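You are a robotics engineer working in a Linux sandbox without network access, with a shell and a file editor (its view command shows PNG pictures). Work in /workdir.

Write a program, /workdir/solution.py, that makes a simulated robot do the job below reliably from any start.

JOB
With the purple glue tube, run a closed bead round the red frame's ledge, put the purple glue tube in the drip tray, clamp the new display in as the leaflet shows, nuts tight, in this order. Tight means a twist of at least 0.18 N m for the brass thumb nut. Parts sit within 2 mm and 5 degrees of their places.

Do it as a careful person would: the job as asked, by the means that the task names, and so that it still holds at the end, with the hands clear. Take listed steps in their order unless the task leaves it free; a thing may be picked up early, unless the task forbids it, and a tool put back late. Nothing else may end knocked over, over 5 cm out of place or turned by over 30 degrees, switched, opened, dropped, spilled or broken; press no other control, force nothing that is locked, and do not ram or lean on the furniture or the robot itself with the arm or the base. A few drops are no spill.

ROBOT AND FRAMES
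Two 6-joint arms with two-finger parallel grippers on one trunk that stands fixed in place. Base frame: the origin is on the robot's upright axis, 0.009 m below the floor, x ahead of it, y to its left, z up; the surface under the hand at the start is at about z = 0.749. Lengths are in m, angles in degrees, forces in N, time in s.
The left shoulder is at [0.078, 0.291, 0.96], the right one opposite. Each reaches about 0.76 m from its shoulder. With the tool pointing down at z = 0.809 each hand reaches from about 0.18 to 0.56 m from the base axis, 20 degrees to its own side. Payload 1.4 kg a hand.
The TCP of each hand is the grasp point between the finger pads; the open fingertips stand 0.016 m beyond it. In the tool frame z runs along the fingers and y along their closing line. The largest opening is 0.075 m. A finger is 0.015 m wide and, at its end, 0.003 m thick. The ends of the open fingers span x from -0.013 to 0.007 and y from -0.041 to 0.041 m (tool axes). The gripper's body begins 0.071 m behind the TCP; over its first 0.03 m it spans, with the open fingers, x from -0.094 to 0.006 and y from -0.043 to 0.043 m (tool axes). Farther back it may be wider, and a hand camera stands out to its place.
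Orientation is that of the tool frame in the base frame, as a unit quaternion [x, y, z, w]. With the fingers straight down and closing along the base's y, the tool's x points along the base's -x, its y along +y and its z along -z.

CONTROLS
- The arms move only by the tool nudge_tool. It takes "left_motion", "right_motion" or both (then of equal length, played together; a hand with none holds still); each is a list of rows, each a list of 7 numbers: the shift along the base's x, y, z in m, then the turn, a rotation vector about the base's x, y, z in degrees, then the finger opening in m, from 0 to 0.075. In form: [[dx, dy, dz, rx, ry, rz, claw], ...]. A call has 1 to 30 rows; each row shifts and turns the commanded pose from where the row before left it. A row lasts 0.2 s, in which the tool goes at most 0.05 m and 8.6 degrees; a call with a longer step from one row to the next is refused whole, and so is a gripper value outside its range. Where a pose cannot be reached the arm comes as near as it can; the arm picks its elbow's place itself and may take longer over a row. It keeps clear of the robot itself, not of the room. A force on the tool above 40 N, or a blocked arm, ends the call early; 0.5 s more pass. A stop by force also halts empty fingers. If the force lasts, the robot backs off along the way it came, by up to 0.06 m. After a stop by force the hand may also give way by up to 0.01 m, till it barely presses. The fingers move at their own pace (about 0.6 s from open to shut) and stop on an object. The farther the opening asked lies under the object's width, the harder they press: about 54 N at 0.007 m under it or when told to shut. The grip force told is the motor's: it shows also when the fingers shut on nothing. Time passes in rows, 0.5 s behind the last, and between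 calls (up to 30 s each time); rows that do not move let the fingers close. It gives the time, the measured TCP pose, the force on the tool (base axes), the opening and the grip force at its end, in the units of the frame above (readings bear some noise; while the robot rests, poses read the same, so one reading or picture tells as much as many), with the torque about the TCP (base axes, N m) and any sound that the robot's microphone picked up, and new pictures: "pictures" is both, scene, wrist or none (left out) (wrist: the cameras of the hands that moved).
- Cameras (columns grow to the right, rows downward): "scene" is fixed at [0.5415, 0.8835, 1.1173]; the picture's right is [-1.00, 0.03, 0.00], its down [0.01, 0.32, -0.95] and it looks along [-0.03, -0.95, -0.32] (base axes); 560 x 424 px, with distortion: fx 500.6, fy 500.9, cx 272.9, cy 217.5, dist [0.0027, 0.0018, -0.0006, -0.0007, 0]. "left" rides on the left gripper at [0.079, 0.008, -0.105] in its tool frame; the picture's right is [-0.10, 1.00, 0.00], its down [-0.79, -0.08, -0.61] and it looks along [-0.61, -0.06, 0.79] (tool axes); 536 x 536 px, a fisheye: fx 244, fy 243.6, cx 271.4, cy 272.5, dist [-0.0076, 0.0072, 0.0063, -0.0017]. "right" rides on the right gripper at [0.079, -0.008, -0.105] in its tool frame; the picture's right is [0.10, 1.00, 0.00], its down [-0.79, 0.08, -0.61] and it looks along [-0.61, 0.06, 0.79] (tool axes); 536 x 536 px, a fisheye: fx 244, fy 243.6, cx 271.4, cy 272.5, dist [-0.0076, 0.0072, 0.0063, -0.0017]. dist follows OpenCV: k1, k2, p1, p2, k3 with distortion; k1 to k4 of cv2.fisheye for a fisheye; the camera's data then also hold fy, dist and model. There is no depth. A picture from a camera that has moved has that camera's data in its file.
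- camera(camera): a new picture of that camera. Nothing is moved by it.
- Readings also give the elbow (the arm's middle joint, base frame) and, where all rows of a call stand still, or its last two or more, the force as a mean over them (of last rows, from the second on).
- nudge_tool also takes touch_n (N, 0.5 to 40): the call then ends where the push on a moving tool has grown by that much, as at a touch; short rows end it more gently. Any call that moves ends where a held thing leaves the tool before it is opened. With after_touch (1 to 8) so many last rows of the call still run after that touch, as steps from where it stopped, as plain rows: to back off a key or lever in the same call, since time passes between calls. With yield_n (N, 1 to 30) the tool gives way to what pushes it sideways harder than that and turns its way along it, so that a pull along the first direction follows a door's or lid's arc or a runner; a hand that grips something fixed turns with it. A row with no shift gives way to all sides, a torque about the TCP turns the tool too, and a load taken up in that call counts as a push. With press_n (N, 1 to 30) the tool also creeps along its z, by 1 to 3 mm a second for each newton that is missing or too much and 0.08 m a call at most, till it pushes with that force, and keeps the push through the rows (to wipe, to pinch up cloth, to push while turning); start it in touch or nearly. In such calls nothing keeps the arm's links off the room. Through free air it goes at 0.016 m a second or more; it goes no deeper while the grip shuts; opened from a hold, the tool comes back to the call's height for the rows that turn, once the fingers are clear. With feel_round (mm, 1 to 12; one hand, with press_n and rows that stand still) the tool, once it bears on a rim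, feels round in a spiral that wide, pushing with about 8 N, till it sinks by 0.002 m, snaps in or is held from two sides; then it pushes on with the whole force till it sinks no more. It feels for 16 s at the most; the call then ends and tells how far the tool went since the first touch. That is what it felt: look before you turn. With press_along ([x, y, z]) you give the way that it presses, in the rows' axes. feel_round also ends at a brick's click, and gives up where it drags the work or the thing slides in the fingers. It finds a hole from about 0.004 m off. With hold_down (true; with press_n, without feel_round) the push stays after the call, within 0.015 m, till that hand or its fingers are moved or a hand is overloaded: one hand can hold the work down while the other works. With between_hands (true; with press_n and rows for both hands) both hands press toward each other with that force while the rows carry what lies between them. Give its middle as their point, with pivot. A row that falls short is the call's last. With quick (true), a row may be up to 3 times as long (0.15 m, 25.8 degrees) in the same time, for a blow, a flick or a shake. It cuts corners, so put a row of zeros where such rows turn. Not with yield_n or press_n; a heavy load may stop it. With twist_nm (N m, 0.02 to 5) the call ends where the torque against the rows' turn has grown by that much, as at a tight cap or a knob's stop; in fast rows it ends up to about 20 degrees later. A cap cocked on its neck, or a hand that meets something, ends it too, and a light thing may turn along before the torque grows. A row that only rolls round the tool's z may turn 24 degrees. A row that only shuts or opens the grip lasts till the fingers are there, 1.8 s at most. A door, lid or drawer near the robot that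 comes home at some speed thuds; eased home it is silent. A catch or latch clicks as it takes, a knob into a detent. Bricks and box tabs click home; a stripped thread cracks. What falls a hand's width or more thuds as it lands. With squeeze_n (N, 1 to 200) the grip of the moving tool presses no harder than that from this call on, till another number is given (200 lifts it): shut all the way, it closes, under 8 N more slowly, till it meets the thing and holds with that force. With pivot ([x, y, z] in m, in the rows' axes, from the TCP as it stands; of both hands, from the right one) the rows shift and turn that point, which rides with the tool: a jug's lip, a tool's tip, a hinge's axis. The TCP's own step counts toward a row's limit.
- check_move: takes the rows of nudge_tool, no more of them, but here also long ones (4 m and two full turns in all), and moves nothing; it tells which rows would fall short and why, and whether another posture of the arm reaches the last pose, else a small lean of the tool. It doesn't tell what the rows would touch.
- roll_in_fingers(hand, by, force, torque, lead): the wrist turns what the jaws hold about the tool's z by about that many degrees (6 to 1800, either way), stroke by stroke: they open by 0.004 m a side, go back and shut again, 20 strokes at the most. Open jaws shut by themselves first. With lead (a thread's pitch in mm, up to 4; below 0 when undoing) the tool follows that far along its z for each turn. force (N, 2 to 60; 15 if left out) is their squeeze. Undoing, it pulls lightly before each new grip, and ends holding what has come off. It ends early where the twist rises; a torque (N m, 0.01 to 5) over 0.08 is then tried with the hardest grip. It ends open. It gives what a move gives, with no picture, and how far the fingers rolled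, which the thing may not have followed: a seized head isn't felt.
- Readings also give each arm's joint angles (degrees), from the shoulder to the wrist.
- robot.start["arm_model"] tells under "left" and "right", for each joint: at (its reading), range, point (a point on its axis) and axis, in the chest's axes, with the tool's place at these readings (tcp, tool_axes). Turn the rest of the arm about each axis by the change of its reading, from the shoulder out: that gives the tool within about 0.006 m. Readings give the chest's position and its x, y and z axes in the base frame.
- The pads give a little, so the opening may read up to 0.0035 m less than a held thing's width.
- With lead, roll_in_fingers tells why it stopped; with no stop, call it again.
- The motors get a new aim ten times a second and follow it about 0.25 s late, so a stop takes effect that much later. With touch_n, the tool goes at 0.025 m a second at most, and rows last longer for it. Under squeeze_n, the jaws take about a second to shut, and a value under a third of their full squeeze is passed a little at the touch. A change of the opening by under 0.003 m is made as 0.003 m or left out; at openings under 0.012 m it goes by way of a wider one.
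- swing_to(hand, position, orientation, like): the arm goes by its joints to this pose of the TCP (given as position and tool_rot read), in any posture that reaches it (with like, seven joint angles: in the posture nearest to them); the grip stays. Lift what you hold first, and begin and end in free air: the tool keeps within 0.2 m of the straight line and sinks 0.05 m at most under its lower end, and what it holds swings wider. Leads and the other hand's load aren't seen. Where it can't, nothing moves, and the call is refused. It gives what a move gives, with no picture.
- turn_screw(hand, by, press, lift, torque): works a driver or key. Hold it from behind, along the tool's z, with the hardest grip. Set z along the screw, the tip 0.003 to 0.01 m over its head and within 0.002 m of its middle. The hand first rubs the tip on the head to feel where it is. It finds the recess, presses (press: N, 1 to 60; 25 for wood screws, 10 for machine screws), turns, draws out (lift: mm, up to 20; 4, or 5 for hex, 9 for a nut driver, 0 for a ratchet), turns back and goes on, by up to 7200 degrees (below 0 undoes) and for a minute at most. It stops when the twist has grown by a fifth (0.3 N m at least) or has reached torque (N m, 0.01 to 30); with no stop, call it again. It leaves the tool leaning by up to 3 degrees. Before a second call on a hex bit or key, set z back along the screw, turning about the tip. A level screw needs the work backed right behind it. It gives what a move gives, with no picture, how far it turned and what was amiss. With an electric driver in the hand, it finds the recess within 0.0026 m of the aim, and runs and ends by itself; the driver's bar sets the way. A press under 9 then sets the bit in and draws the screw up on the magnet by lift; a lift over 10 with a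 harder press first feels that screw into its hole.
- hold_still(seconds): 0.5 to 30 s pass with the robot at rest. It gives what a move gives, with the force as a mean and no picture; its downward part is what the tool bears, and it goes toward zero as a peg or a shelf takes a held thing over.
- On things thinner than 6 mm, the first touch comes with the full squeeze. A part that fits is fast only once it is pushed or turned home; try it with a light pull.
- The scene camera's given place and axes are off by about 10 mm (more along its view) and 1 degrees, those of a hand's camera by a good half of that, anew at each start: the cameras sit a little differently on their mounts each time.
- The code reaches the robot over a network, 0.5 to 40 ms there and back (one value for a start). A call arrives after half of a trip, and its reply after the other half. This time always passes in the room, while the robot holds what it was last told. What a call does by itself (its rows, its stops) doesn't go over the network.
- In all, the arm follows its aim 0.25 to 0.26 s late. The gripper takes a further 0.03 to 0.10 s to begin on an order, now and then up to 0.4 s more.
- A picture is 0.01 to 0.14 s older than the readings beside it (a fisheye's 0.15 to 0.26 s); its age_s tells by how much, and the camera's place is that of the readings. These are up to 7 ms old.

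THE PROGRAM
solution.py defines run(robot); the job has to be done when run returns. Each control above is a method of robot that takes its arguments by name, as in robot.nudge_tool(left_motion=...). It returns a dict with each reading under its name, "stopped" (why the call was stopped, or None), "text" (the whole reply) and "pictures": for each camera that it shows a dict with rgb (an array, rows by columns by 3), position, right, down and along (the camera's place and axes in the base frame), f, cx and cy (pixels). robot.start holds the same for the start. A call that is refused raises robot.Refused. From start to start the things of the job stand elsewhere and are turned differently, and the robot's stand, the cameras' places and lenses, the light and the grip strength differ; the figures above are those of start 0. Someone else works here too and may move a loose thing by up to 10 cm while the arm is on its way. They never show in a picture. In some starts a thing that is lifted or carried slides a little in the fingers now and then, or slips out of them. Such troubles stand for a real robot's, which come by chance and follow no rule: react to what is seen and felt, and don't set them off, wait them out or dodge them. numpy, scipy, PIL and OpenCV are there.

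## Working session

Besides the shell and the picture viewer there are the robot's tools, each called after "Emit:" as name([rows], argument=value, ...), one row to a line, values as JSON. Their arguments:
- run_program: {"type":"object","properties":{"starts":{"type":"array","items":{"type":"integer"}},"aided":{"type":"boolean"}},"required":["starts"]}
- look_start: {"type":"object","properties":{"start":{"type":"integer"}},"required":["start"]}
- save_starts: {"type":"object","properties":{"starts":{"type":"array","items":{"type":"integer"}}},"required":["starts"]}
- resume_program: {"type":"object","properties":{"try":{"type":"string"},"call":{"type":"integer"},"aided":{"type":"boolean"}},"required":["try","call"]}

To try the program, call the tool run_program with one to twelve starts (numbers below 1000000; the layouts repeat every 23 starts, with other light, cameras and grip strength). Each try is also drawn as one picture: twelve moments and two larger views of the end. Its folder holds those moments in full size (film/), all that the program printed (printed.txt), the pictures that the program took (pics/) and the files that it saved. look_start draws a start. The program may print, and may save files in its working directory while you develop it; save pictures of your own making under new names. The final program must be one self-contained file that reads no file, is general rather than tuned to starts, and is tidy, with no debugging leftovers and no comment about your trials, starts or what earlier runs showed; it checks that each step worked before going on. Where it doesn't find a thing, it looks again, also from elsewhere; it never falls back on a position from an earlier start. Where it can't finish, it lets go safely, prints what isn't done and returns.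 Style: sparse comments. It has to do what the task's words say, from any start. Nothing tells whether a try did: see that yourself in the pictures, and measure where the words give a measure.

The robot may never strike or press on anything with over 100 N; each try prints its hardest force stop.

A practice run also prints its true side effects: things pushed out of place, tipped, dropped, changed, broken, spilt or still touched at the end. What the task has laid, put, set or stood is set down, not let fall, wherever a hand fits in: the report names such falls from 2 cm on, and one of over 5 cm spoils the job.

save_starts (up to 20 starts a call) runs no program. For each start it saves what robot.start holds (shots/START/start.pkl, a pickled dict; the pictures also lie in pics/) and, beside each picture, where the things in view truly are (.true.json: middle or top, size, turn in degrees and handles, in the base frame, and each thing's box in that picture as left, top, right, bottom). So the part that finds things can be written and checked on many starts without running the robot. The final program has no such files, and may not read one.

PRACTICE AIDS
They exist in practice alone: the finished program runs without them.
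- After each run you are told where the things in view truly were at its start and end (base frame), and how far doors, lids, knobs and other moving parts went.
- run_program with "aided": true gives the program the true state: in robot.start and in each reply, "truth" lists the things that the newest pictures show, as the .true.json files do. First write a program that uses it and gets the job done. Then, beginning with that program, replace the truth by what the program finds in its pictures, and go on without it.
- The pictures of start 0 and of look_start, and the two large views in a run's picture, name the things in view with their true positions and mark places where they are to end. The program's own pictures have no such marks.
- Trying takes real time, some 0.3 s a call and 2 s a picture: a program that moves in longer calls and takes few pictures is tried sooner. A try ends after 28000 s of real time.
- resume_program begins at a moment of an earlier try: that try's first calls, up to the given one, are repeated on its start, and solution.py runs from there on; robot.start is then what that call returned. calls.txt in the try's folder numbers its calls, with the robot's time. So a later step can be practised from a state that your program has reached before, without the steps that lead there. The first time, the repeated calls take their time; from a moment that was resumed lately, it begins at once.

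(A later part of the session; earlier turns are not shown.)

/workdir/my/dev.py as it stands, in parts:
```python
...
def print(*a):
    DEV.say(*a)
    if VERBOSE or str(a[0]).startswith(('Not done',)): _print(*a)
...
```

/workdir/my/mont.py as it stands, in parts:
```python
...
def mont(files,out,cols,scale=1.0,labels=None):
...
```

```bash
cd /workdir && cat src/things.py src/plan.py
```

```text
# ---------------------------------------------------- the things of the job

NEARBY = 0.005 * np.array([0 * X, X, -X, Y, -Y])


def level(T):
    return pose(T[:3, 3], rot(Z * math.atan2(T[1, 0], T[0, 0])))


def merit(fit):
    return fit.support * fit.count ** 0.25


def blocks(*rows):
    """Rounded upright boxes from rows of (x, y, half x, half y, corner radius, bottom, top) in mm."""
    return np.array([[x, y, (low + high) / 2, a - r, b - r, (high - low) / 2, r] for x, y, a, b, r, low, high in rows]) * MM


def pinch(azimuth, tilt, clear, bite=0.007):
    """Tool pose whose fingertips end clear above a thing's underside and by bite past its middle."""
    height = clear + 0.007 * math.cos(tilt) + 0.006 * abs(math.sin(tilt))
    return pose(Z * height, facing(azimuth, tilt)) @ pose(Z * (bite - 0.016))


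class Thing:
    """A thing of the job: how it looks, what room it takes and how it is held."""

    period, rest, size, sure = 180, 0.0, 0.05, 0.6
    spread, play, wobble = (6, 6, 8, 6, 6, 4), (2, 2, 2, 2, 2, 2), 0.0
    spots, tint, tinge = np.zeros((0, 3)), LIGHT, 0.15
    squeeze, gape, narrowest, weight, nearby, rigid = 12, OPEN, 0.0, 0.0, 1.0, True

    def __init__(self, T=None):
        self.pose, self.lost = T, T is None
        self.home = self.hold = self.hand = None
        self.seen, self.tried = [], []

    @property
    def centre(self):
        return apply(self.pose, self.blocks[0, :3])

    @property
    def in_hand(self):
        return self.hand is not None and self.hand.load is self

    def distance(self, points, radii=0):
        p = abs(apply(inv(self.pose), points)[:, None] - self.blocks[:, :3]) - self.blocks[:, 3:6]
        side = norm(np.maximum(p[..., :2], 0), axis=2) + np.minimum(p[..., :2].max(2), 0) - self.blocks[:, 6]
        outside = np.hypot(np.maximum(side, 0), np.maximum(p[..., 2], 0))
        return ((outside + np.minimum(np.maximum(side, p[..., 2]), 0)).min(1) - radii).min()

    def near(self, T, within):
        return (abs(gap(np.eye(4), inv(T) @ self.pose)) < metric(within)).all()

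    def coloured(self, views, T):
        shares = [np.zeros(0)]
        for view in views if len(self.spots) else []:
            uv = view.pixel(apply(T, self.spots))
            colour = view.sample(view.rgb, uv)[view.sees(uv)]
            shares.append(colour @ self.tint / (colour.mean(1) + 10))
        shares = np.concatenate(shares)
        self.shares = shares  #DEV
        return (shares < self.tinge).sum() <= 0.25 * len(shares)

    def upright(self, T):
        return level(T) if T[2, 2] > math.cos(rad(self.wobble)) else T

    def showing(self, T):
        return self.edges

    def match(self, views, guess, spread=None, reaches=(8, 4, 2), prior=None):
        fit = Fit(views, self.showing(guess), guess, self.spread if spread is None else spread, reaches, prior)
        close = min(norm(gap(view.pose, fit.pose)[:3]) for view in views) < 0.5
        fit.good = close and fit.support > self.sure and fit.count > 15 and self.coloured(views, fit.pose)
        return fit

    def refound(self, views, spread):
        shifts = *NEARBY, 0.005 * Z, -0.005 * Z
        return max((self.match(views, moved(self.pose, shift), spread, prior=self.pose) for shift in shifts), key=counted)

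    def polish(self, views, fit):
        """Hop out of a fit that has caught on other edges near by."""
        for _ in range(3):
            ray = unit(fit.pose[:3, 3] - views[-1].pose[:3, 3])
            hops = [0.003 * depth * ray + 0.25 * fit.pose[:3, :3] @ shift for depth in (0, 1, -1) for shift in NEARBY]
            best = max((self.match(views, moved(fit.pose, hop), self.play, (2.5, 2, 2), fit.pose) for hop in hops), key=counted)
            if best.count < 1.03 * fit.count + 2:
                break
            fit = best
        return fit

    def track(self, views):
        """The thing's pose in the hand, from views placed in the tool's frame."""
        fit = other = self.match(views, self.hold, self.play, (6, 3, 2))
        swings = [pose(axes=rot(Y * angle)) for angle in rad([-30, -20, -12, -5, 5, 12, 20, 30])]
        slides = [pose(shift * far) for shift in NEARBY[1:, [0, 2, 1]] for far in (1, 2.5)]
        for enough, slips in ((0.8, swings + slides), (0.52, [slide @ swing for slide in slides for swing in swings])):
            if other.support < enough:
                other = max(other, *(self.match(views, T @ self.hold, self.play, (10, 5, 3, 2)) for T in slips), key=merit)
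        if other.count > 1.2 * fit.count and other.support > 1.25 * fit.support:
            fit = other
        if not self.rigid:
            return fit
        fit, earlier, self.seen = self.polish(views, fit), self.seen[-6:], views
        if earlier:
            joint = self.polish(earlier + views, self.match(earlier + views, self.hold, self.play, (3, 2)))
            steady = self.match(views, joint.pose, np.full(6, 0.001), (2,))
            if steady.count > 0.87 * fit.count:
                fit, self.seen = steady, earlier + views
        return fit

    def seeds(self, views, ground, count):
        return scan(views, self.edges, ground, rad(np.arange(0, self.period, 5)), count)

    def candidates(self, views, ground, count=10):
        fits = [self.match(nearest(views, T @ pose(self.blocks[0, :3]), self.size), T) for T in self.seeds(views, ground, count)]
        return sorted((fit for fit in fits if fit.good), key=merit, reverse=True)

    def grasps(self):
        return [((tilt / 40) ** 2, pinch(rad(azimuth), rad(tilt), self.clear)) for azimuth in self.azimuths for tilt in self.tilts]

    def stances(self):
        return [pose(axes=rot(Z * turn)) for turn in rad(np.arange(0, self.period, 30))]

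    def approach(self, grasp, distance):
        return moved(self.pose @ grasp, Z * distance)

    def fills(self, opening):
        return -0.0045 < opening - self.width < 0.0012

    def held(self, tool):
        hold = inv(tool) @ self.pose
        middle = apply(hold, Z * inv(hold)[2, 3])
        return moved(hold, -Y * middle[1])


class Press(Thing):
    name, period, rest, sure = "press", 360, -TABLE_Z, 0.8
    spread = (20, 20, 30, 6, 6, 5)
    edges = PRESS_EDGES
    blocks = blocks((0, 0, 66, 112, 0, -12, 0), (0, 0, 36, 78, 8, 0, 6), *((x, y, 3, 3, 3, 0, 35) for x, y, _ in STUDS / MM))


class Tray(Thing):
    name = "drip tray"
    edges = TRAY_EDGES
    blocks = blocks((0, 0, 110, 42, 0, 0, 4), *((107 * s, 0, 3, 42, 0, 0, 18) for s in (1, -1)),
                    *((0, 40 * s, 110, 3, 0, 0, 18) for s in (1, -1)))


class Stand(Thing):
    name, period, size, sure = "glue stand", 1, 0.03, 0.33
    spread = (6, 6, 2, 0.1, 0.1, 1)
    edges = staticmethod(stand_edges)
    blocks = blocks((0, 0, 20, 20, 20, 0, 62), (0, 0, 35, 35, 35, 0, 5))


class Tube(Thing):
    name, size, sure, lift = "glue tube", 0.02, 0.4, 0.09
    width, squeeze, gape, weight, rigid = 0.018, 8, 0.055, 0.4, False
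    nearby = np.array([0.1, 1, 0.2, 1, 0.2, 0.5])
    spread, play = (5, 5, 5, 4, 4, 20), (4, 4, 3, 3, 3, 1)
    solids = TUBE_SOLIDS
    blocks = blocks((0, 0, 21, 12, 10, 22, 153), (0, 0, 3, 3, 3, 0, 22))

    @staticmethod
    def standing(T):
        return T[2, 2] > 0.7

    @property
    def sheathed(self):
        return self.standing(self.pose)

    @staticmethod
    def edges(eye, above=0.0):
        edges = np.concatenate([tube_outline(eye), tube_edges(eye)])
        return edges[edges["at"][:, 2] > above]

    def showing(self, T):
        return functools.partial(self.edges, above=(0.1 * T[2, 2] - 0.044) * (self.standing(T) and not self.in_hand))

    def seeds(self, views, ground, count):
        """Upright or leaning in the stand, or lying once it has been in a hand."""
        leans = [0 * X, *(rot(Z * heading) @ X * lean for heading in rad(np.arange(0, 360, 30)) for lean in rad([14, 26]))]
        seeds = [T @ pose(Z * 0.062 + 0.01 * np.cross(lean, Z), rot(lean)) @ pose(Z * (0.03 * norm(lean) - 0.05), rot(Z * yaw))
                 for T in scan(views, stand_edges, ground, np.zeros(1), 2)
                 for lean in (leans if self.hand else leans[:1]) for yaw in rad([0, 45, 90, 135])]
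        if not self.hand:
            return seeds
        flat = self.lying(0, 90, 0, 0.083)
        ground, count = ground + Z * 0.016, count // 2
        outlined = scan(views, shifted(self.edges(Y), flat), ground, rad(np.arange(0, 360, 5)), count)
        ways = [self.lying(*way) for way in itertools.product((0, 180), (96, 84), (0, 30, -30), (0.075, 0.083, 0.091))]
        return seeds + [T @ way for T in (*outlined, *purple_patches(views, ground)) for way in ways]

    def candidates(self, views, ground, count=10):
        def close(T):
            return nearest(views, T @ pose(Z * 0.088), self.size)

        def fitted(T):
            return self.match(close(T), T)

        def purple(T):
            return purpleness(close(T), apply(T, TUBE_LABEL)).mean() > 0.012

        fits = sorted((fit for fit in map(fitted, self.seeds(views, ground, count)) if purple(fit.pose)), key=merit)
        fits = [fit for up in (True, False) for fit in [fit for fit in fits if self.standing(fit.pose) == up][-4:]]
        for turns in ((0, 30, 60, 90, -60, -30), (0, 12, -12)):
            fits = [max(fit, *(fitted(fit.pose @ pose(Z * slide, rot(Z * turn))) for turn in rad(turns) for slide in (0, 0.006, -0.006)),
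                        key=merit) for fit in fits]
        return [fit for fit in fits if fit.good and purple(fit.pose) and (self.standing(fit.pose) or fit.support > 0.52)]

    @staticmethod
    def lying(heading, pitch, roll, middle):
        return pose(-Z * 0.004, rot(Z * rad(heading)) @ rot(X * rad(pitch)) @ rot(Z * rad(roll))) @ pose(-Z * middle)

    def stances(self):
        return [moved(self.lying(heading, 80, roll, 0.076), Z * 0.028) for heading in range(0, 360, 30) for roll in range(0, 360, 45)]

    def grasps(self):
        turns, backs = (range(-30, 31, 15), [0]) if self.sheathed else (range(-90, 90, 15), [0.011])
        return [(((tilt - 55) / 20) ** 2 + abs(turn) / 20, pose(Z * 0.095, facing(rad(side + turn), rad(tilt))) @ pose(-Z * back))
                for side in (0, 180) for turn in turns for tilt in (45, 55, 65, 75, 90) for back in backs]

    def approach(self, grasp, distance):
        T = self.pose @ grasp
        return moved(T, -1.6 * distance * unit(T[:3, 2] * [1, 1, 0.3]) if self.sheathed else Z * distance)

    def fills(self, opening):
        return 0.011 < opening < 0.045

    def held(self, tool):
        hold = super().held(tool)
        return hold @ pose(axes=rot(Z * self.sheathed * wrap(math.atan2(-hold[1, 0], hold[1, 1]), np.pi)))


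class Display(Thing):
    name, period, rest = "display", 360, 0.012
    edges, solids = DISPLAY_EDGES, [DISPLAY_SOLID]
    blocks = blocks((0, 0, 34, 76.5, 8, 0, 3))
    spots, tint = circle(0.002, 0.003, (0, 0.062), 4), RED
    width, squeeze, weight, clear, lift = 0.068, 30, 0.6, -0.001, 0.03
    # Shutting all the way with a finger on its edge would flip it over.
    narrowest = 0.06
    azimuths, tilts, turns = (-90, 90), range(-15, 46, 5), (0,)


class Pad(Thing):
    name, rest, sure = "rubber pad", 0.012, 0.48
    solids = [PAD_SOLID]
    blocks = blocks((0, 0, 28, 72, 0, 0, 8))
    spots, tint = rounded(0.02, 0.064, 0.008), ORANGE
    width, squeeze, weight, clear, lift = 0.056, 22, 0.7, 0.002, 0.03
    azimuths, tilts, turns = (-90, 90), range(-15, 46, 5), (0, 180)

    def edges(self, eye):
        """The rubber is narrower while it is squeezed."""
        return pad_edges(eye, 27.1 if self.in_hand else 27.83)


class Plate(Thing):
    name, rest, size, sure = "press plate", 0.012, 0.06, 0.55
    edges, solids, holes = staticmethod(plate_edges), [SHEET, KNOB], STUDS * [1, 1, 0]
    blocks = blocks((0, 0, 62, 84, 0, 0, 8), (0, 0, 15, 15, 15, 8, 35), (0, 0, 62, 84, 0, -16, 0))
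    width, squeeze, gape, weight, clear, lift = 0.03, 40, 0.06, 2.5, 0.014, 0.035
    azimuths, tilts, turns = range(0, 360, 10), range(0, 56, 5), (0, 180)
    SEAT = 0.0155

    def stances(self):
        return [moved(T, Z * 0.009) for T in super().stances()]


class Nut(Thing):
    name, period, size, sure = "thumb nut", 1, 0.01, 0.42
    spread, play, wobble = (6, 6, 6, 10, 10, 0.01), (2, 2, 2, 0.5, 0.5, 0.01), 13
    solids, holes = [NUT_SOLID], np.zeros((1, 3))
    blocks = blocks((0, 0, 13, 13, 13, 0, 14))
    spots, tint = circle(0.007, 0.011, count=8), BRASS
    width, squeeze, gape, weight, clear, lift = 0.026, 30, 0.042, 0.5, 0.003, 0.03
    turns = range(0, 360, 15)
    stud, thread, drags = None, 0.0047, ()

    def edges(self, eye):
        """In the hand's shade, contrast tells more than colour."""
        brassy = nut_edges(eye)
        plain = brassy.copy()
        plain["kind"] = EITHER
        return np.concatenate([brassy, plain]) if self.in_hand else brassy

    @staticmethod
    def on_rim(heading):
        return pose(Z * 0.0125, rot(Z * rad(heading)) @ rot(Y * rad(90))) @ pose(-Z * 0.009)

    def seeds(self, views, ground, count):
        ways = [np.eye(4)]
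        if self.home is not None:
            ways += [*map(self.on_rim, range(0, 360, 30)), pose(Z * 0.014, rot(Y * np.pi))]
        return [T @ way for T in super().seeds(views, ground, count) for way in ways]

    def stances(self):
        return [np.eye(4), *map(self.on_rim, range(45, 360, 90) if self.pose[2, 2] < -0.5 else ())]

    def grasps(self):
        usual = itertools.product(self.turns, (0, 10, 20, 30, 40, 46, 50, 55, 60, 75, 90, 110, 130, 143, -130), [0.007])
        far = itertools.product(range(0, 360, 4), (46, 49, 52, 54), [0.003])
        return [(min(abs(tilt) / 40, 1.5) ** 2 + 500 * (0.007 - bite), pinch(rad(azimuth), rad(tilt), self.clear, bite))
                for azimuth, tilt, bite in (*usual, *far)]


# --------------------------------------------------------- keeping in the clear

def studded(solids, spacing):
    """Points about that far apart on the edges and across the faces of convex solids."""
    points = []
    for solid in solids:
        a, b = solid[ConvexHull(solid).simplices[:, [[0, 1], [1, 2], [2, 0]]].reshape(-1, 2).T]
        points.append(np.linspace(a, b, 25).reshape(-1, 3))
    points = np.concatenate([*solids, *points])
    return points[np.unique(np.round(points / spacing), axis=0, return_index=True)[1]]


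@functools.cache
def hand_points(opening):
    solids = gripper_solids(opening) + [np.r_[np.eye(3), -np.eye(3)] * 0.018 + [0.088, 0, -0.117]]
    fine = studded(solids, 0.005)
    return np.r_[studded(solids, 0.018), fine[fine[:, 2] > -0.036]]


def balls(arm, q):
    """The arm as spheres: rows of centre and radius."""
    (shoulder, elbow, crook, wrist, motor, knuckle), T = arm.chain.links(q)
    hand = apply(T, np.array([[-44, 0, -125], [-44, 0, -75], [-15, 0, -30], [0, 0, 0], [35, 0, -117], [88, 0, -117]]) * MM)
    centres = np.r_[np.linspace(shoulder, elbow, 4), np.linspace(crook, wrist, 4), [motor, knuckle], hand]
    return np.c_[centres, np.array([55, 50, 50, 55, 45, 45, 45, 50, 50, 50, 40, 62, 45, 30, 15, 22]) * MM]


def apart(a, b):
    return (cdist(a[:, :3], b[:, :3]) - a[:, 3:] - b[:, 3]).min()


class Trunk(Thing):
    blocks = blocks((0, 0, 167, 430, 0, 790, 860), (0, 0, 30, 30, 30, 0, 1600), *((62, y, 63, 63, 63, 800, 1000) for y in (300, -300)))

    def clearance(self, arm, q):
        """How far a posture keeps from the trunk, and from postures that proved too near it."""
        hand = balls(arm, q)[7:]
        return min([self.distance(hand[:, :3], hand[:, 3]), *(0.1 * abs(q - barred).max() for barred in arm.barred)])


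def strain(q):
    """Cost of a posture: a stretched elbow is hard to steer finely, and joints need room to their stops."""
    return (max(0, -deg(q[2]) - 25) / 20) ** 2 + 4 * np.exp(-deg(np.minimum(q - Chain.LOW, Chain.HIGH - q)) / 4).sum()


def afresh(target, eyes, steep):
    """Rates lines of sight: unlike those from the given eyes, and about so steep."""
    before = unit(np.reshape(eyes, (-1, 3)) - target)
    return lambda back: 3 * max((before @ back) ** 2, default=0) + ((deg(math.asin(back[2])) - steep) / 20) ** 2 + 20 * max(0, 0.42 - back[2])


class Bench:
    """The two arms, what is known of the things, and safe ways among them."""

    def __init__(self, robot):
        self.arms = [Arm(robot, side) for side in ("left", "right")]
        self.trunk = Trunk(np.eye(4))
        self.press, self.tray, self.stand = Press(), Tray(), Stand()
        self.tube, self.display, self.pad, self.plate = Tube(), Display(), Pad(), Plate()
        self.nuts = [Nut() for _ in STUDS]
        self.things = [self.press, self.stand, self.tube, self.tray, self.display, self.pad, self.plate, *self.nuts]
        self.table = 0.74
        self.floor = self.table + 0.175
        self.ground, self.posts = None, np.zeros((0, 3))

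    def other(self, arm):
        return self.arms[arm is self.arms[0]]

    def room(self, points, *ignored):
        """The least distance from the points to the things on the bench."""
        low, high = points.min(0) - 0.17, points.max(0) + 0.17
        near = [thing for thing in self.things if not thing.lost and thing not in ignored
                and ((low < thing.centre) & (thing.centre < high)).all()]
        return min([0.04, *(thing.distance(points) for thing in near)])

    def cost(self, arm, T, opening, *ignored):
        """How awkward a working pose is; infinite where the hand cannot be."""
        q = arm.solve(T)
        if q is None or (clearance := self.trunk.clearance(arm, q)) < 0.003:
            return np.inf
        points = apply(T, hand_points(opening))
        room = self.room(points, *ignored)
        tips = hand_points(opening)[:, 2] > 0
        if room < 0 or points[tips, 2].min() < self.table - 0.005:
            return np.inf
        room = min(room, points[~tips, 2].min() - self.table)
        crowd = (cdist(self.posts[:, :2], points[points[:, 2] < self.table + 0.13, :2]) < 0.025).any(0).sum()
        cramp = (0.006 / (abs(room) + 0.002)) ** 2 + max(0, 2.5 - clearance / 0.015) ** 2 + min(3, crowd / 20)
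        return strain(q) + cramp if room > 0 else np.inf

    def bulk(self, arm):
        load = [apply(arm.load.hold, studded(arm.load.solids, 0.012))] if arm.load else []
        return np.concatenate([hand_points(round(arm.opening, 2)), *load])

    def leeway(self, arm, q, bulk):
        """Room to spare in a posture: to the things, the table, whatever may stand at its ends, the trunk and the other arm."""
        points, other = apply(arm.place(q), bulk), self.other(arm)
        aside = 0 if self.press.lost else abs(apply(inv(self.press.pose), points)[:, 1])
        fringe = self.table + np.clip(1.8 * (aside - 0.37), 0, 0.12)
        return np.array([self.room(points, arm.load), points[:, 2].min() - self.floor, (points[:, 2] - fringe).min(),
                         self.trunk.clearance(arm, q), apart(balls(arm, q), balls(other, other.q)) - 0.02])

    def route(self, arm, goal):
        """The lowest way to a posture that keeps clear: up, across and down, if need be farther out from the trunk."""
        bulk, ends = self.bulk(arm), [arm.tool, arm.place(goal)]
        wanted = np.array([self.leeway(arm, q, bulk) for q in (arm.q, goal)]) - 0.003
        best = -np.inf, None

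        def raised(T, level, radius):
            rise, inward = max(0, level - T[2, 3]), (arm.chain.foot - T[:3, 3]) * [1, 1, 0]
            T = moved(T, -unit(inward) * max(0, radius - norm(inward)))
            options = (arm.solve(moved(T, rise * (Z + pull * unit(inward)))) for pull in (0, 0.3, 0.6, 1))
            return min((q for q in options if q is not None), default=None,
                       key=lambda q: max(strain(q), 2) + 500 * max(0, 0.02 - self.trunk.clearance(arm, q)))

        levels = min(T[2, 3] for T in ends) + np.array([0, 12, 25, 37, 50, 65, 80, 120, 170, 230]) * MM
        for radius, level in itertools.product((0, 0.3), levels):
            stops = [arm.q, *(raised(T, level, radius) for T in ends if radius or level > T[2, 3] + 0.005), goal]
            if any(q is None for q in stops):
                continue
            path = np.concatenate([np.linspace(a, b, 2 + int(abs(b - a).max() / rad(2.5))) for a, b in zip(stops, stops[1:])])
            places = np.array([arm.place(q)[:3, 3] for q in path])
            needed = np.minimum(0.018, wanted + 0.3 * cdist(places, places[[0, -1]])[..., None]).min(1)
            spare = (([self.leeway(arm, q, bulk) for q in path] - needed) * [1, 1, 0.08, 1, 1]).min()
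            self.why = getattr(self, "why", [])[-9:] + [([self.leeway(arm, q, bulk) for q in path] - needed).min(0) * 1000] if "WHY" in globals() else []  #DEV
            if spare > best[0] + 0.002 or spare >= 0:
                best = spare, stops[1:]
            if spare >= 0:
                break
        return best

    def travel(self, arm, T):
        goal, other = arm.reach(T), self.other(arm)
        spare, stops = self.route(arm, goal)
        if (spare < 0 or apart(balls(arm, goal), balls(other, other.q)) < 0.03) and not other.load and not self.parked(other):
            self.run(other, self.route(other, other.reach(self.berth(other))))
            spare, stops = self.route(arm, goal)
        self.run(arm, (spare, stops))

    def run(self, arm, route):
        spare, stops = route
        spare < 0 and print(f"   route {arm.side} spare {spare * 1000:.0f}", *np.round(self.why))  #DEV
        if spare < -0.012:
            raise Setback(f"no clear way for the {arm.side} arm")
        if arm.calls > 20:
            arm.rejoin()
        arm.local = arm.local * math.exp(-abs(stops[-1] - arm.q).max() / rad(30))
        for q in stops:
            arm.trace([q], speed=0.5 if arm.load else 0.9)
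            if arm.tool[2, 3] < self.table + (0.3 if arm.load else 0.15):
                arm.catch_up(q)

    def berth(self, arm, azimuth=35, radius=0.25, tilt=10):
        azimuth = rad(azimuth) * np.sign(arm.chain.foot[1])
        return pose(arm.chain.foot + rot(Z * azimuth) @ [radius, 0, 0.04], facing(azimuth, rad(tilt)))

    def parked(self, arm):
        return norm(gap(arm.tool, self.berth(arm))[:3]) < 0.04

    def park(self, arm):
        if not self.parked(arm):
            self.travel(arm, self.berth(arm))

    def rise(self, arm, height, speed=0.04):
        """Go straight up, or as straight as the arm's reach allows."""
        inward = unit((arm.chain.foot - arm.tool[:3, 3]) * [1, 1, 0])
        goals = [moved(arm.tool, height * (Z + pull * inward)) for pull in (0, 0.15, 0.4, 1)]
        path = next(([q for q in map(arm.solve, line(arm.tool, T, 0.2 * speed)) if q is not None]
                     for T in goals if arm.solve(T) is not None), None)
        path = path or [arm.q - (JOINTS == 1) * height / 0.45]
        arm.trace(path, free=False)
        arm.catch_up(path[-1])

    def vantage(self, arm, target, shown, distance, dislike, coming=()):
        """Bring a hand's camera to where it has a clear view of the target, from the side least disliked."""
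        other, bulk, options = self.other(arm), self.bulk(arm), []
        lens = arm.lens.without(np.eye(4), gripper_solids(arm.opening if arm.load else arm.claw))
        for turn, tilt in itertools.product(range(-100, 101, 20), range(-32, 81, 16)):
            axes = facing(arm.bearing(target) + rad(turn), rad(tilt))
            for low, aside in [*itertools.product((-2, 13), (0, 24, -24)), (26, 0), (38, 0)]:
                back = -axes @ rot(X * rad(aside)) @ rot(-Y * rad(low)) @ Z
                rating = dislike(back) + abs(aside) / 100
                for scale in (1, 1.2, 1.45, 1.8, 2.3):
                    T = pose(target + back * distance * scale - axes @ arm.mount[:3, 3], axes)
                    q = arm.solve(T)
                    if q is not None:
                        seen = lens.sees(lens.pixel(apply(inv(T), [target, *shown])))
                        effort = strain(q) / 3 + abs(q - arm.q).max() / 4
                        options.append((rating + effort + 2 * scale - 8 * seen.mean() - 8 * seen[0], q, T))
        screen = apply(other.tool, hand_points(round(other.opening, 2)))
        busy = np.concatenate([balls(other, q) for q in (other.q, *coming)])
        for _, q, T in sorted(options, key=first):
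            sight = np.linspace(apply(T, arm.mount[:3, 3]), target, 30)[:-4]
            if (apart(balls(arm, q), busy) > 0.05 and self.leeway(arm, q, bulk).min() > 0.025 and cdist(sight, screen).min() > 0.014
                    and apart(np.c_[sight, np.zeros(len(sight))], balls(other, other.q)[:11]) > 0.01
                    and self.room(sight, self.tube, other.load) > 0.002):
                route = self.route(arm, q)
                if route[0] >= 0:
                    return self.run(arm, route)
        raise Setback(f"the {arm.side} camera finds no place to look from")
```

```bash
cd /workdir && cat my/dev.py; cat my/final.py | head -60; cat my/sb.sh my/e.sh
```

```text
import time,sys,os
START=int((os.getcwd().split('start')+['-1'])[1])
np.set_printoptions(precision=1,suppress=True,linewidth=170)
class DEV:
    shots=0;tries=3;job=None;f=None
    @staticmethod
    def say(*a):
        if DEV.f is None: DEV.f=open('detail.txt','w')
        _print(f'[{DEV.shots}]',*a,file=DEV.f,flush=True)
    @staticmethod
    def tell(job,what,thing,fit,ref=None):
        ref=thing.pose if ref is None else ref
        rel=gap(np.eye(4),inv(job.press.pose)@fit.pose)/metric(np.ones(6))
        DEV.say(what,thing.name,fit.count,f'{fit.support:.2f}',fit.good,'d',gap(ref,fit.pose)/metric(np.ones(6)),'at',rel,'col',np.round(np.percentile(getattr(thing,'shares',[]),[25,50])*100) if len(getattr(thing,'shares',[])) else '',DEV.err(job,thing,fit.pose))
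    @staticmethod
    def err(job,thing,T):
        key={'glue tube':('purple',.0765),'display':('new display',.0015),'rubber pad':('rubber',.004),'press plate':('clear',.0172),'thumb nut':('nut',.007),'drip tray':('drip tray',.009)}.get(thing.name)
        a=max(job.arms,key=lambda a:a.reply['clock']);tr=getattr(a,'truth',None) or []
        if not key or getattr(job,'true',None) is None: return ''
        p=apply(inv(job.press.pose)@T,Z*key[1])
        c=[apply(inv(job.true),t['centre']) for t in tr if key[0] in t['name'] and 'centre' in t]
        return 'ERR '+str(min((p-x for x in c),key=norm)*1000) if c else ''
_print=print
def print(*a):
    DEV.say(*a)
    if VERBOSE or str(a[0]).startswith(('Not done',)): _print(*a)
def rebuild(job,robot,k):
    for a in job.arms: a.note(robot.start);a.claw=OPEN;a.load=None;a.local=a.local*0;a.rejoin()
    P=job.press.pose;job.k=k
    if k>5: job.pad.pose=moved(P,Z*.0078);job.pad.hand=job.arms[0];job.fitted=[job.display,job.pad]
    if k>6: job.plate.home=job.plate.pose;job.plate.pose=moved(P,Z*.0157);job.plate.hand=job.arms[1];job.fitted.append(job.plate)
    free=[apply(P@inv(job.true),t['centre']) for c in('scene','left','right') for t in robot.camera(camera=c)['truth'] if 'nut' in t['name']]
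    for j in range(max(0,(k-7)//2)):
        n=max((n for n in job.nuts if n.stud is None),key=lambda n:min(norm(p-n.centre) for p in free))
        n.stud=j;n.home=n.pose;n.pose=P@pose(STUDS[j]-Z*.0105);n.hand=job.arms[0];n.drags=(.08,);job.fitted.append(n)
def run(robot):
    if FROM:
        job=pload(f'/workdir/runs/{FROM}.pkl');DEV.shots=job.shots
        for a in job.arms: a.robot=robot
    else:
        job=Job(robot);job.k=0
        if globals().get('SHORT'): job.dry=[0,1,30,31]
        if 'truth' in robot.start:
            f=[t for t in robot.start['truth'] if t['name']=='red frame'][0];job.true=pose(np.array(f['centre'])-[0,0,.004],rot(Z*rad(f['yaw']+180)))
    if 'REBUILD' in globals(): rebuild(job,robot,REBUILD)
    line_=[]
    if START in globals().get('DROP',{}):
        dose=Job.dose;job.dry=list(range(DROP[START]-1,DROP[START]+8));done=[]
        def drop(self,arm,station,yaw):
            if station==DROP[START] and not done:
                done.append(1);arm.load=None;arm.grip(.04,4);self.tube.lost=True;raise Setback('test drop')
            dose(self,arm,station,yaw)
        Job.dose=drop;globals()['LAST']=3
    if globals().get('SHORT'): Job.gaps=lambda *a:[]
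    try:
        if 'EXP' in globals(): return EXP(job)
        for k,(name,step) in enumerate(job.steps()):
            if k<job.k or k in SKIP: continue
            if k>LAST: break
            ok=job.attempt(step);t=max(a.reply['clock'] for a in job.arms)
            line_.append(f'{k}:{t:.1f}');DEV.say('== step',k,name,ok,t,'cpu',round(time.process_time()))
            if not ok: print('Not done:',name);break
            job.k=k+1;job.shots=DEV.shots;pdump(job,f's{k}.pkl')
        if LAST==99: job.withdraw()
    except Exception as e:
        import traceback;DEV.say(traceback.format_exc());_print('CRASH',repr(e)[:80])
    finally:
        job.shots=DEV.shots;pdump(job,'end.pkl');_print(' '.join(line_),'pics',DEV.shots,'cpu',round(time.process_time()))
# builds the tidy file: final.py [target]
import sys,re,ast,collections
text=''.join(open(f'/workdir/src/{f}.py').read() for f in 'kin cam fit grip arm press tube parts scan things plan look hands job'.split())
text=''.join(l for l in text.splitlines(True) if '#DEV' not in l)
open(sys.argv[1] if len(sys.argv)>1 else '/workdir/solution.py','w').write(text)
tree=ast.parse(text);stored=collections.Counter();loaded=collections.Counter()
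for n in ast.walk(tree):
    if isinstance(n,(ast.FunctionDef,ast.ClassDef)): stored[n.name]+=1
    elif isinstance(n,ast.Name): (loaded if isinstance(n.ctx,ast.Load) else stored)[n.id]+=1
    elif isinstance(n,ast.Attribute): (loaded if isinstance(n.ctx,ast.Load) else stored)[n.attr]+=1
    elif isinstance(n,ast.alias): stored[n.asname or n.name]+=1
print('unused',[k for k in stored if not loaded[k] and not k.startswith('_')])
for f in ast.walk(tree):
    if isinstance(f,ast.FunctionDef):
        L={n.id for n in ast.walk(f) if isinstance(n,ast.Name) and isinstance(n.ctx,ast.Load)}
        S={n.id for n in ast.walk(f) if isinstance(n,ast.Name) and isinstance(n.ctx,ast.Store)}|{a.arg for a in f.args.args}
        if S-L-{'_','self'}: print(' in',f.name,S-L-{'_','self'})
print('lines',text.count('\n'),'longest',max(map(len,text.splitlines())),'DEV' in text)
#!/bin/bash
for d in /workdir/runs/$1_*; do echo -n "$(basename $d | sed 's/.*start//'): "; grep -E "Setback|>>|shunt|Traceback" $d/detail.txt | grep -v "stops so far" | sed -E 's/Setback: (the )?//; s/shunt.*/shunt/; s/ +/ /g; s/(glue|thumb|rubber|press) //g' | cut -c1-90 | awk '{n=$1;$1="";if($0==p)printf "%s",n;else printf " |%s%s",$0,n;p=$0}'; echo; done
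#!/bin/bash
# e.sh RUN from to [exclude]
/workdir/my/d.sh $1 $2 "${4:-zzzz}" | awk -v b=$3 '{n=substr($1,2)+0; if(n<=b) print}' | sed -E 's/ \[[0-9]+ [0-9.]+\] ERR/ ERR/' | cut -c1-135
```

```bash
cd /workdir && cat runs/061_start183/pics/$(ls runs/061_start183/pics | grep json | sed -n 100p); echo; ls runs/061_start183/pics | grep png | wc -l; grep -c camera runs/061_start183/calls.txt; awk '$2>1150 && $2<1750 && $4=="camera"' runs/061_start183/calls.txt | wc -l; cat my/mont.py; cat src/arm.py
```

```text
{"position": [0.4189, -0.1607, 0.9302], "right": [-0.9774, -0.1827, -0.1066], "down": [-0.1078, -0.0034, 0.9942], "along": [-0.182, 0.9832, -0.0164], "f": 244.0, "cx": 271.4, "cy": 272.5, "fy": 243.6, "dist": [-0.0076, 0.0072, 0.0063, -0.0017], "model": "fisheye", "age_s": 0.193}
448
445
94
import sys
from PIL import Image, ImageDraw
def mont(files,out,cols,scale=1.0,labels=None):
    ims=[Image.open(f).convert('RGB') if isinstance(f,str) else Image.fromarray(f) for f in files]
    w=int(max(i.width for i in ims)*scale);h=int(max(i.height for i in ims)*scale)
    M=Image.new('RGB',(w*cols,h*((len(ims)+cols-1)//cols)))
    for k,i in enumerate(ims):
        i=i.resize((int(i.width*scale),int(i.height*scale)),Image.LANCZOS)
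        if labels: ImageDraw.Draw(i).text((4,4),str(labels[k]),fill=(255,255,0))
        M.paste(i,((k%cols)*w,(k//cols)*h))
    M.save(out)


# ----------------------------------------------------------------- one arm

DOWN = np.diag([-1.0, 1, -1])
JOINTS = np.arange(6)


class Setback(Exception):
    """A step did not work out and may be tried again."""


def facing(azimuth, tilt=0.0, lean=0.0):
    """Tool axes: fingers down, tipped outward by tilt and sideways by lean, seen along azimuth."""
    return rot(Z * azimuth) @ rot(X * lean) @ rot(-Y * tilt) @ DOWN


def moved(T, shift):
    return pose(T[:3, 3] + shift, T[:3, :3])


def gap(A, B, point=(0, 0, 0)):
    """Shift of a point that rides along, and turn, that lead from pose A to pose B."""
    return np.r_[apply(B, point) - apply(A, point), rotvec(B @ inv(A))]


def between(A, B, share):
    step = gap(A, B) * share
    return pose(A[:3, 3] + step[:3], rot(step[3:]) @ A[:3, :3])


def line(A, B, stride):
    step = gap(A, B)
    count = max(1, math.ceil(max(norm(step[:3]) / stride, norm(step[3:]) / rad(5))))
    return [between(A, B, (k + 1) / count) for k in range(count)]


class Friction:
    """Running estimate of each joint's dead band: its middle, its half width and the kick that just moves it."""

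    USUAL = rad([[0, -0.15, -0.2, -0.05, 0, 0], [0.6, 1.15, 0.9, 0.9, 0.7, 0.5], [0.5, 1.3, 0.9, 0.4, 0.5, 0.4]])
    DOUBT = rad([[0.15, 0.3, 0.35, 0.45, 0.2, 0.2], [0.1, 0.25, 0.2, 0.1, 0.1, 0.08], [0.2, 0.5, 0.4, 0.2, 0.15, 0.15]])
    JITTER = rad([0.2, 0.25, 0.25, 0.27, 0.2, 0.2])
    REST = rad([0.35, 0.7, 0.5, 0.5, 0.35, 0.3])
    YIELD = np.array([0.45, 0.65, 0.58, 0.45, 0.42, 0.36])
    PASSED = 0.65
    # A kick would fling the arm across the free play of its first joint.
    KICKED = JOINTS > 0

    def __init__(self):
        self.state = self.USUAL.copy()
        self.wide = np.einsum("kj,kl->jkl", self.DOUBT ** 2, np.eye(3))
        self.cover = self.wide.copy()
        self.burden = np.zeros(6)

    @property
    def middle(self):
        return self.state[0] + self.burden

    def forget(self, share):
        share = min(share, 1)
        self.cover += share * (self.wide - self.cover)
        self.state[1:] += 0.4 * share * (self.USUAL - self.state)[1:]

    def learn(self, slopes, surprise, used, noise):
        H = np.array(slopes).T
        spread = np.einsum("jkl,jl->jk", self.cover, H)
        gain = spread / ((spread * H).sum(1) + noise ** 2)[:, None] * used[:, None]
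        self.state += gain.T * np.clip(surprise, -rad(1.2), rad(1.2))
        self.cover -= np.einsum("jk,jl->jkl", gain, spread)
        self.forget(0.02)

    def lead(self, change):
        return self.middle + self.state[1] * np.clip(change / rad(0.12), -1, 1)

    def held(self, lag, went, wanted, rough=1.0):
        way = np.sign(np.where(abs(went) > rad(0.1), went, wanted))
        surprise = lag - self.middle - way * self.state[1]
        stuck = (abs(went) <= rad(0.1)) & (surprise * way > 0)
        self.learn([way * way, way, 0 * way], surprise + stuck * way * self.JITTER / 2,
                   stuck | (abs(went) > rad(0.1)), self.JITTER * rough)

    def kick(self, change):
        way = np.sign(change) * self.KICKED
        rest = np.where(self.KICKED, self.middle + way * self.REST, change + self.lead(change))
        return rest, way * np.clip(self.state[2] + abs(change) / self.YIELD, 0, rad(4))

    def kicked(self, went, wanted):
        way = np.sign(wanted)
        surprise = (wanted - went) * way / self.YIELD + (went * way < rad(0.03)) * self.JITTER / 2
        self.learn([way / self.PASSED, 0 * way, way * way], surprise, way != 0, self.JITTER * 1.3)


def sighting(view, fit, shift=0.0, turn=0.0):
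    """A landmark's pose in the camera's frame, with the matrix that whitens its errors."""
    seen = inv(view.pose) @ fit.pose
    lever = np.eye(6)
    lever[:3, 3:] = np.cross(np.eye(3), inv(seen)[:3, 3])
    cover = 2 * fit.cover + lever * np.repeat([shift, turn], 3) ** 2 @ lever.T
    return view.q, seen, np.linalg.inv(np.linalg.cholesky(cover))


def sag(q):
    lift, fore, hand = np.cumsum(q[1:4])
    fore, level = math.cos(fore - 0.24), math.cos(hand)
    return rad([0, 0.22 * math.sin(lift) + 0.14 * fore + 0.04 * level, 0.43 * fore + 0.12 * level,
                0.73 * level, -0.62 * math.sin(q[4]) * math.sin(hand), 0])


class Arm:
    """Commands one soft arm in joint space and keeps track of where its tool truly is."""

    PLAY = rad(0.16)
    STIFFNESS = np.array([80, 80, 80, 40, 10, 10])
    # Joint offsets, shift and tilt of the foot, length of the upper arm.
    USUAL = np.r_[np.zeros(10), rad(-0.95), 0]
    DOUBT = np.r_[rad([2, 0.3, 0.4, 3.5, 1.5, 3]), 0.025, 0.025, 0.02, rad([0.3, 0.3]), 0.002]

    def __init__(self, robot, side):
        start = robot.start
        self.robot, self.side = robot, side
        self.chain, self.true = Chain(side, start), Chain(side, start)
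        self.adjust(self.USUAL)
        self.local = np.zeros(6)
        self.q = self.chain.joints(start)
        self.log = []  #DEV
        self.claw = OPEN
        self.load = None
        self.friction = Friction()
        self.note(start)
        self.aim, self.calls = self.read, 0
        self.sightings, self.barred = [], []
        self.lens = View(start["pictures"][side])
        self.mount = self.lens.pose = find_mount(self.lens, side, self.read, self.opening)

    def note(self, reply):
        self.reply = reply
        self.opening = reply[self.side + "_opening"]
        self.read = pose(reply[self.side + "_position"], Rotation.from_quat(reply[self.side + "_tool_rot"]).as_matrix())
        q = self.chain.joints(reply)
        weight = np.repeat([7.0, 0.9], 3)
        J = self.jacobian(q) * weight[:, None]
        q = q + np.linalg.solve(J.T @ J + np.eye(6), J.T @ (weight * gap(self.chain.forward(q), self.read)))
        self.play = q[0] - self.PLAY, q[0] + self.PLAY
        q[0] = np.clip(self.q[0], *self.play)
        self.q = q
        self.friction.burden = J[2] / weight[2] / self.STIFFNESS * (self.load.weight if self.load else 0)

    def jacobian(self, q, point=(0, 0, 0)):
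        T = self.chain.forward(q)
        return np.stack([gap(T, self.chain.forward(q + 1e-5 * d), point) / 1e-5 for d in np.eye(6)], 1)

    def adjust(self, errors):
        self.errors = errors
        self.true.UPPER = Chain.UPPER + errors[11]
        self.base = pose(self.chain.foot + errors[6:9], rot([*errors[9:11], 0])) @ pose(-self.chain.foot)

    def place(self, q):
        return self.base @ self.true.forward(q + self.errors[:6] + self.local + sag(q))

    @property
    def tool(self):
        return self.place(self.q)

    def solve(self, T):
        q = self.true.inverse(inv(self.base) @ T)
        if q is None:
            return None
        q = q - self.errors[:6] - self.local
        q = q - sag(q)
        return q if (q > Chain.LOW).all() and (q < Chain.HIGH).all() else None

    def reach(self, T):
        q = self.solve(T)
        if q is None:
            raise Setback(f"the {self.side} arm does not reach there")
        return q

    def bearing(self, point):
        x, y = (point - self.chain.foot)[:2]
        return math.atan2(y, x)

    def misfit(self, sighting, mark, change=0):
        q, seen, whiten = sighting
        return whiten @ gap(np.eye(4), inv(mark) @ self.place(q + change) @ self.mount @ seen)

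    def calibrate(self, mark):
        """Fit the arm's errors to all sightings of a landmark."""
        def residuals(x):
            self.adjust(self.USUAL + x * self.DOUBT)
            return np.concatenate([x, *(self.misfit(sighting, mark) for sighting in self.sightings)])

        self.local = np.zeros(6)
        residuals(least_squares(residuals, (self.errors - self.USUAL) / self.DOUBT, loss="soft_l1", f_scale=3).x)

    def pin(self, sighting, mark):
        """Take up what is left of the arm's error in this posture."""
        def residuals(change):
            return np.r_[self.misfit(sighting, mark, change), (self.local + change) / rad(0.25)]

        change = least_squares(residuals, np.zeros(6), x_scale=0.01).x
        slack = (JOINTS == 0) * (np.clip(self.q[0] + change[0], *self.play) - self.q[0])
        self.q, self.local = self.q + slack, self.local + change - slack

    def send(self, path, **options):
        for row in range(0, len(path), 30):
            rows = []
            for q in path[row:row + 30]:
                T = self.chain.forward(q)
                step = gap(self.aim, T)
                rows.append([*step[:3].tolist(), *deg(step[3:]).tolist(), float(self.claw)])
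                self.aim = T
            try:
                reply = self.robot.nudge_tool(**{self.side + "_motion": rows}, **options)
            except self.robot.Refused as why:
                reply = dict(self.reply, stopped=str(why))
            self.note(reply)
            self.calls += 1
            self.log.append((np.array(path[row:row + 30]), self.claw, {k: v for k, v in reply.items() if k.startswith(self.side) or k == "clock"}, self.q))  #DEV
            [print("   >>", x) for x in reply["text"].split("\n") if "joints allow" not in x and "so far" not in x and (":" not in x[:24] or "reach" in x or not x.startswith(("clock", "left", "right", "chest")))]  #DEV
            short = reply["stopped"] or "out of reach" in reply["text"]
            if "robot's body" in reply["text"]:
                self.barred.append(self.q)
            try:
                self.feel_load()
            finally:
                if short:
                    self.rejoin()
            if short:
                raise Setback(f"a move of the {self.side} arm was cut short ({reply['stopped'] or 'out of reach'})")

    def feel_load(self):
        thing = self.load
        if thing:
            thing.pose = self.tool @ thing.hold
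            if self.opening < thing.width - 0.009 or "left the tool" in str(self.reply["stopped"]):
                self.load, thing.lost = None, True
                raise Setback(f"the {thing.name} slipped out of the fingers")

    def rejoin(self):
        """Make the commanded pose known again: it is lost in a move that is cut short, and drifts from call to call."""
        self.aim, self.calls = self.read, 0
        self.friction.state[0] = Friction.USUAL[0]
        with contextlib.suppress(self.robot.Refused):
            self.note(self.robot.swing_to(hand=self.side, position=self.reply[self.side + "_position"],
                                          orientation=self.reply[self.side + "_tool_rot"],
                                          like=self.reply[self.side + "_joint angles"]))

    def aimed(self):
        q = self.chain.inverse(self.aim)
        return self.q if q is None else q

    def steps(self, a, b, speed=1.0):
        poses = [self.chain.forward(a + (b - a) * t) for t in np.linspace(0, 1, 9)]
        gaps = np.array([gap(A, B) for A, B in zip(poses, poses[1:])])
        count = math.ceil(8 * max(norm(gaps[:, :3], axis=1).max() / 0.04, norm(gaps[:, 3:], axis=1).max() / rad(8)) / speed + 1e-6)
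        return [a + (b - a) * (k + 1) / count for k in range(count)]

    def follow(self, commands, speed=1.0, rest=1, **options):
        path = [self.aimed()]
        for q in commands:
            path += self.steps(path[-1], q, speed)
        self.send(path[1:] + path[-1:] * rest, **options)

    def trace(self, path, free=True, **options):
        """Run through joint positions, each command led by the friction band."""
        before = self.q
        changes = np.diff([before, *path], axis=0)
        far = abs(changes).sum(0).max()
        options.setdefault("rest", 1 if far < rad(4) else 3)
        self.follow([q + self.friction.lead(change * min(len(path), 3)) for q, change in zip(path, changes)], **options)
        self.friction.forget(far / rad(60))
        if free:
            went = self.q - before if len(path) == 1 else changes[-1]
            self.friction.held(self.aimed() - self.q, went, changes[-1], 1 if far < rad(4) else 1.6)

    def catch_up(self, q):
        """Lift the tool the rest of the way where friction has left it short of a posture."""
        for _ in range(3):
            if self.place(q)[2, 3] - self.tool[2, 3] > 0.006:
                self.follow([np.clip(self.aimed() + q - self.q, Chain.LOW - 0.04, Chain.HIGH + 0.04)])

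    def glide(self, T, speed=0.04, **options):
        self.trace([self.reach(P) for P in line(self.tool, T, 0.2 * speed)], **options)

    def grip(self, opening, rows=4, **options):
        self.claw = opening
        self.follow([self.q + self.friction.middle], rest=rows - 1, **options)

    def clasp(self, opening, force, enough=0.0):
        for _ in range(8):
            before = self.opening
            self.grip(opening, 4, squeeze_n=force)
            if before - self.opening < 0.0005 or self.opening < enough:
                return

    def pulse(self, change, free=True):
        before = self.q
        rest, kick = self.friction.kick(change)
        self.follow([before + rest, before + rest + kick, before + rest], 1.2)
        went, kicked = self.q - before, Friction.KICKED
        if abs(went - change).max() > rad(1.4):
            self.friction = Friction()
            self.rejoin()
        elif free:
            self.friction.kicked(went, change * kicked)
            self.friction.held(self.aimed() - self.q, went * ~kicked, change * ~kicked, 0.6)
        self.log[-1] += (change, self.friction.state.copy())  #DEV

    def twist(self, point):
        """The torque on the tool about the upright through a point."""
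        return (self.reply[self.side + "_moment"] + np.cross(self.tool[:3, 3] - point, self.reply[self.side + "_contact_force"]))[2]

    def miss(self, T, point, within):
        """How far the tool is off T, in units of the tolerances (mm and degrees)."""
        return gap(self.tool, T, point) / metric(within)

    def settle(self, T, point=(0, 0, 0), within=(1, 1, 1, 1.5, 1.5, 1.5), tries=12, free=True):
        """Kick the joints over their friction in small pulses till the tool is at T."""
        scatter = rad([0.09, 0.13, 0.14, 0.13, 0.07, 0.07])
        offs = []  #DEV
        for left in range(tries, -1, -1):
            error = self.miss(T, point, within)
            offs.append(norm(gap(self.tool, T, point)[:3]) / MM); offs[-1] > min(offs) + 4 and DEV.say("STRAY", self.side, len(self.log), np.array(offs))  #DEV
            if norm(error.reshape(2, 3), axis=1).max() < 1:
                return True
            if not left:
                return False
            J = self.jacobian(self.q, point) / metric(within)[:, None]
            plans = []
            for mask in range(1, 64):
                used = (mask >> JOINTS) & 1 > 0
                change = np.zeros(6)
                change[used] = np.linalg.lstsq(J[:, used], error, rcond=None)[0]
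                plans.append((norm(error - J @ change) ** 2 + 0.3 * norm(J * scatter * used) ** 2, change))
            change = min(plans, key=first)[1]
            self.pulse(change * min(1, rad(0.9) / abs(change).max()), free)

    def ease(self, T, point=(0, 0, 0), within=(1, 1, 1, 1.5, 1.5, 1.5), stride=0.004, free=True):
        for P in line(self.tool, T, stride)[:-1]:
            self.settle(P, point, np.multiply(within, 1.5), 3, free)
        return self.settle(T, point, within, 12 if free else 4, free)

    def look(self):
        for _ in range(4):
            before = self.q
            self.note(self.robot.hold_still(seconds=0.5))
            if abs(self.q - before).max() < rad(0.1):
                break
        self.feel_load()
        reply = self.robot.camera(camera=self.side)
        view = View(reply["pictures"][self.side])
        view.q, view.pose = self.q, self.tool @ self.mount
        self.truth = reply.get("truth"); DEV.shots += 1  #DEV
        self.log.append(("look", self.q, self.opening, view.pose, DEV.shots, self.truth, self.load and self.load.pose))  #DEV
        return view.without(self.tool, gripper_solids(self.opening))
```

```bash
cd /workdir && cat > my/fv.py <<'E'
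# fv.py RUN t0 t1 step cols scale : montage of a final-build run's pictures between two times
import sys,glob,os
sys.path.insert(0,'/workdir/my')
from mont import mont
run=f'/workdir/runs/{sys.argv[1]}';t0,t1=map(float,sys.argv[2:4]);step=int(sys.argv[4]);cols=int(sys.argv[5]);scale=float(sys.argv[6])
cams=[l.split() for l in open(run+'/calls.txt') if l.split()[-1]=='camera']
pics=sorted((f for f in glob.glob(run+'/pics/*.png') if not os.path.basename(f).startswith('000_')),key=lambda f:int(os.path.basename(f).split('_')[0]))
assert len(cams)==len(pics),(len(cams),len(pics))
sel=[(c,p) for c,p in zip(cams,pics) if t0<=float(c[1])<=t1 and (len(sys.argv)<8 or sys.argv[7] in p)][::step]
print(len(sel))
mont([p for c,p in sel],'/workdir/my/m0.png',cols,scale,[f'{c[0]} {c[1]} {os.path.basename(p)[:-4]}' for c,p in sel])
E
python my/fv.py 061_start183 1250 1760 2 5 0.55 left
```

```text
20
```

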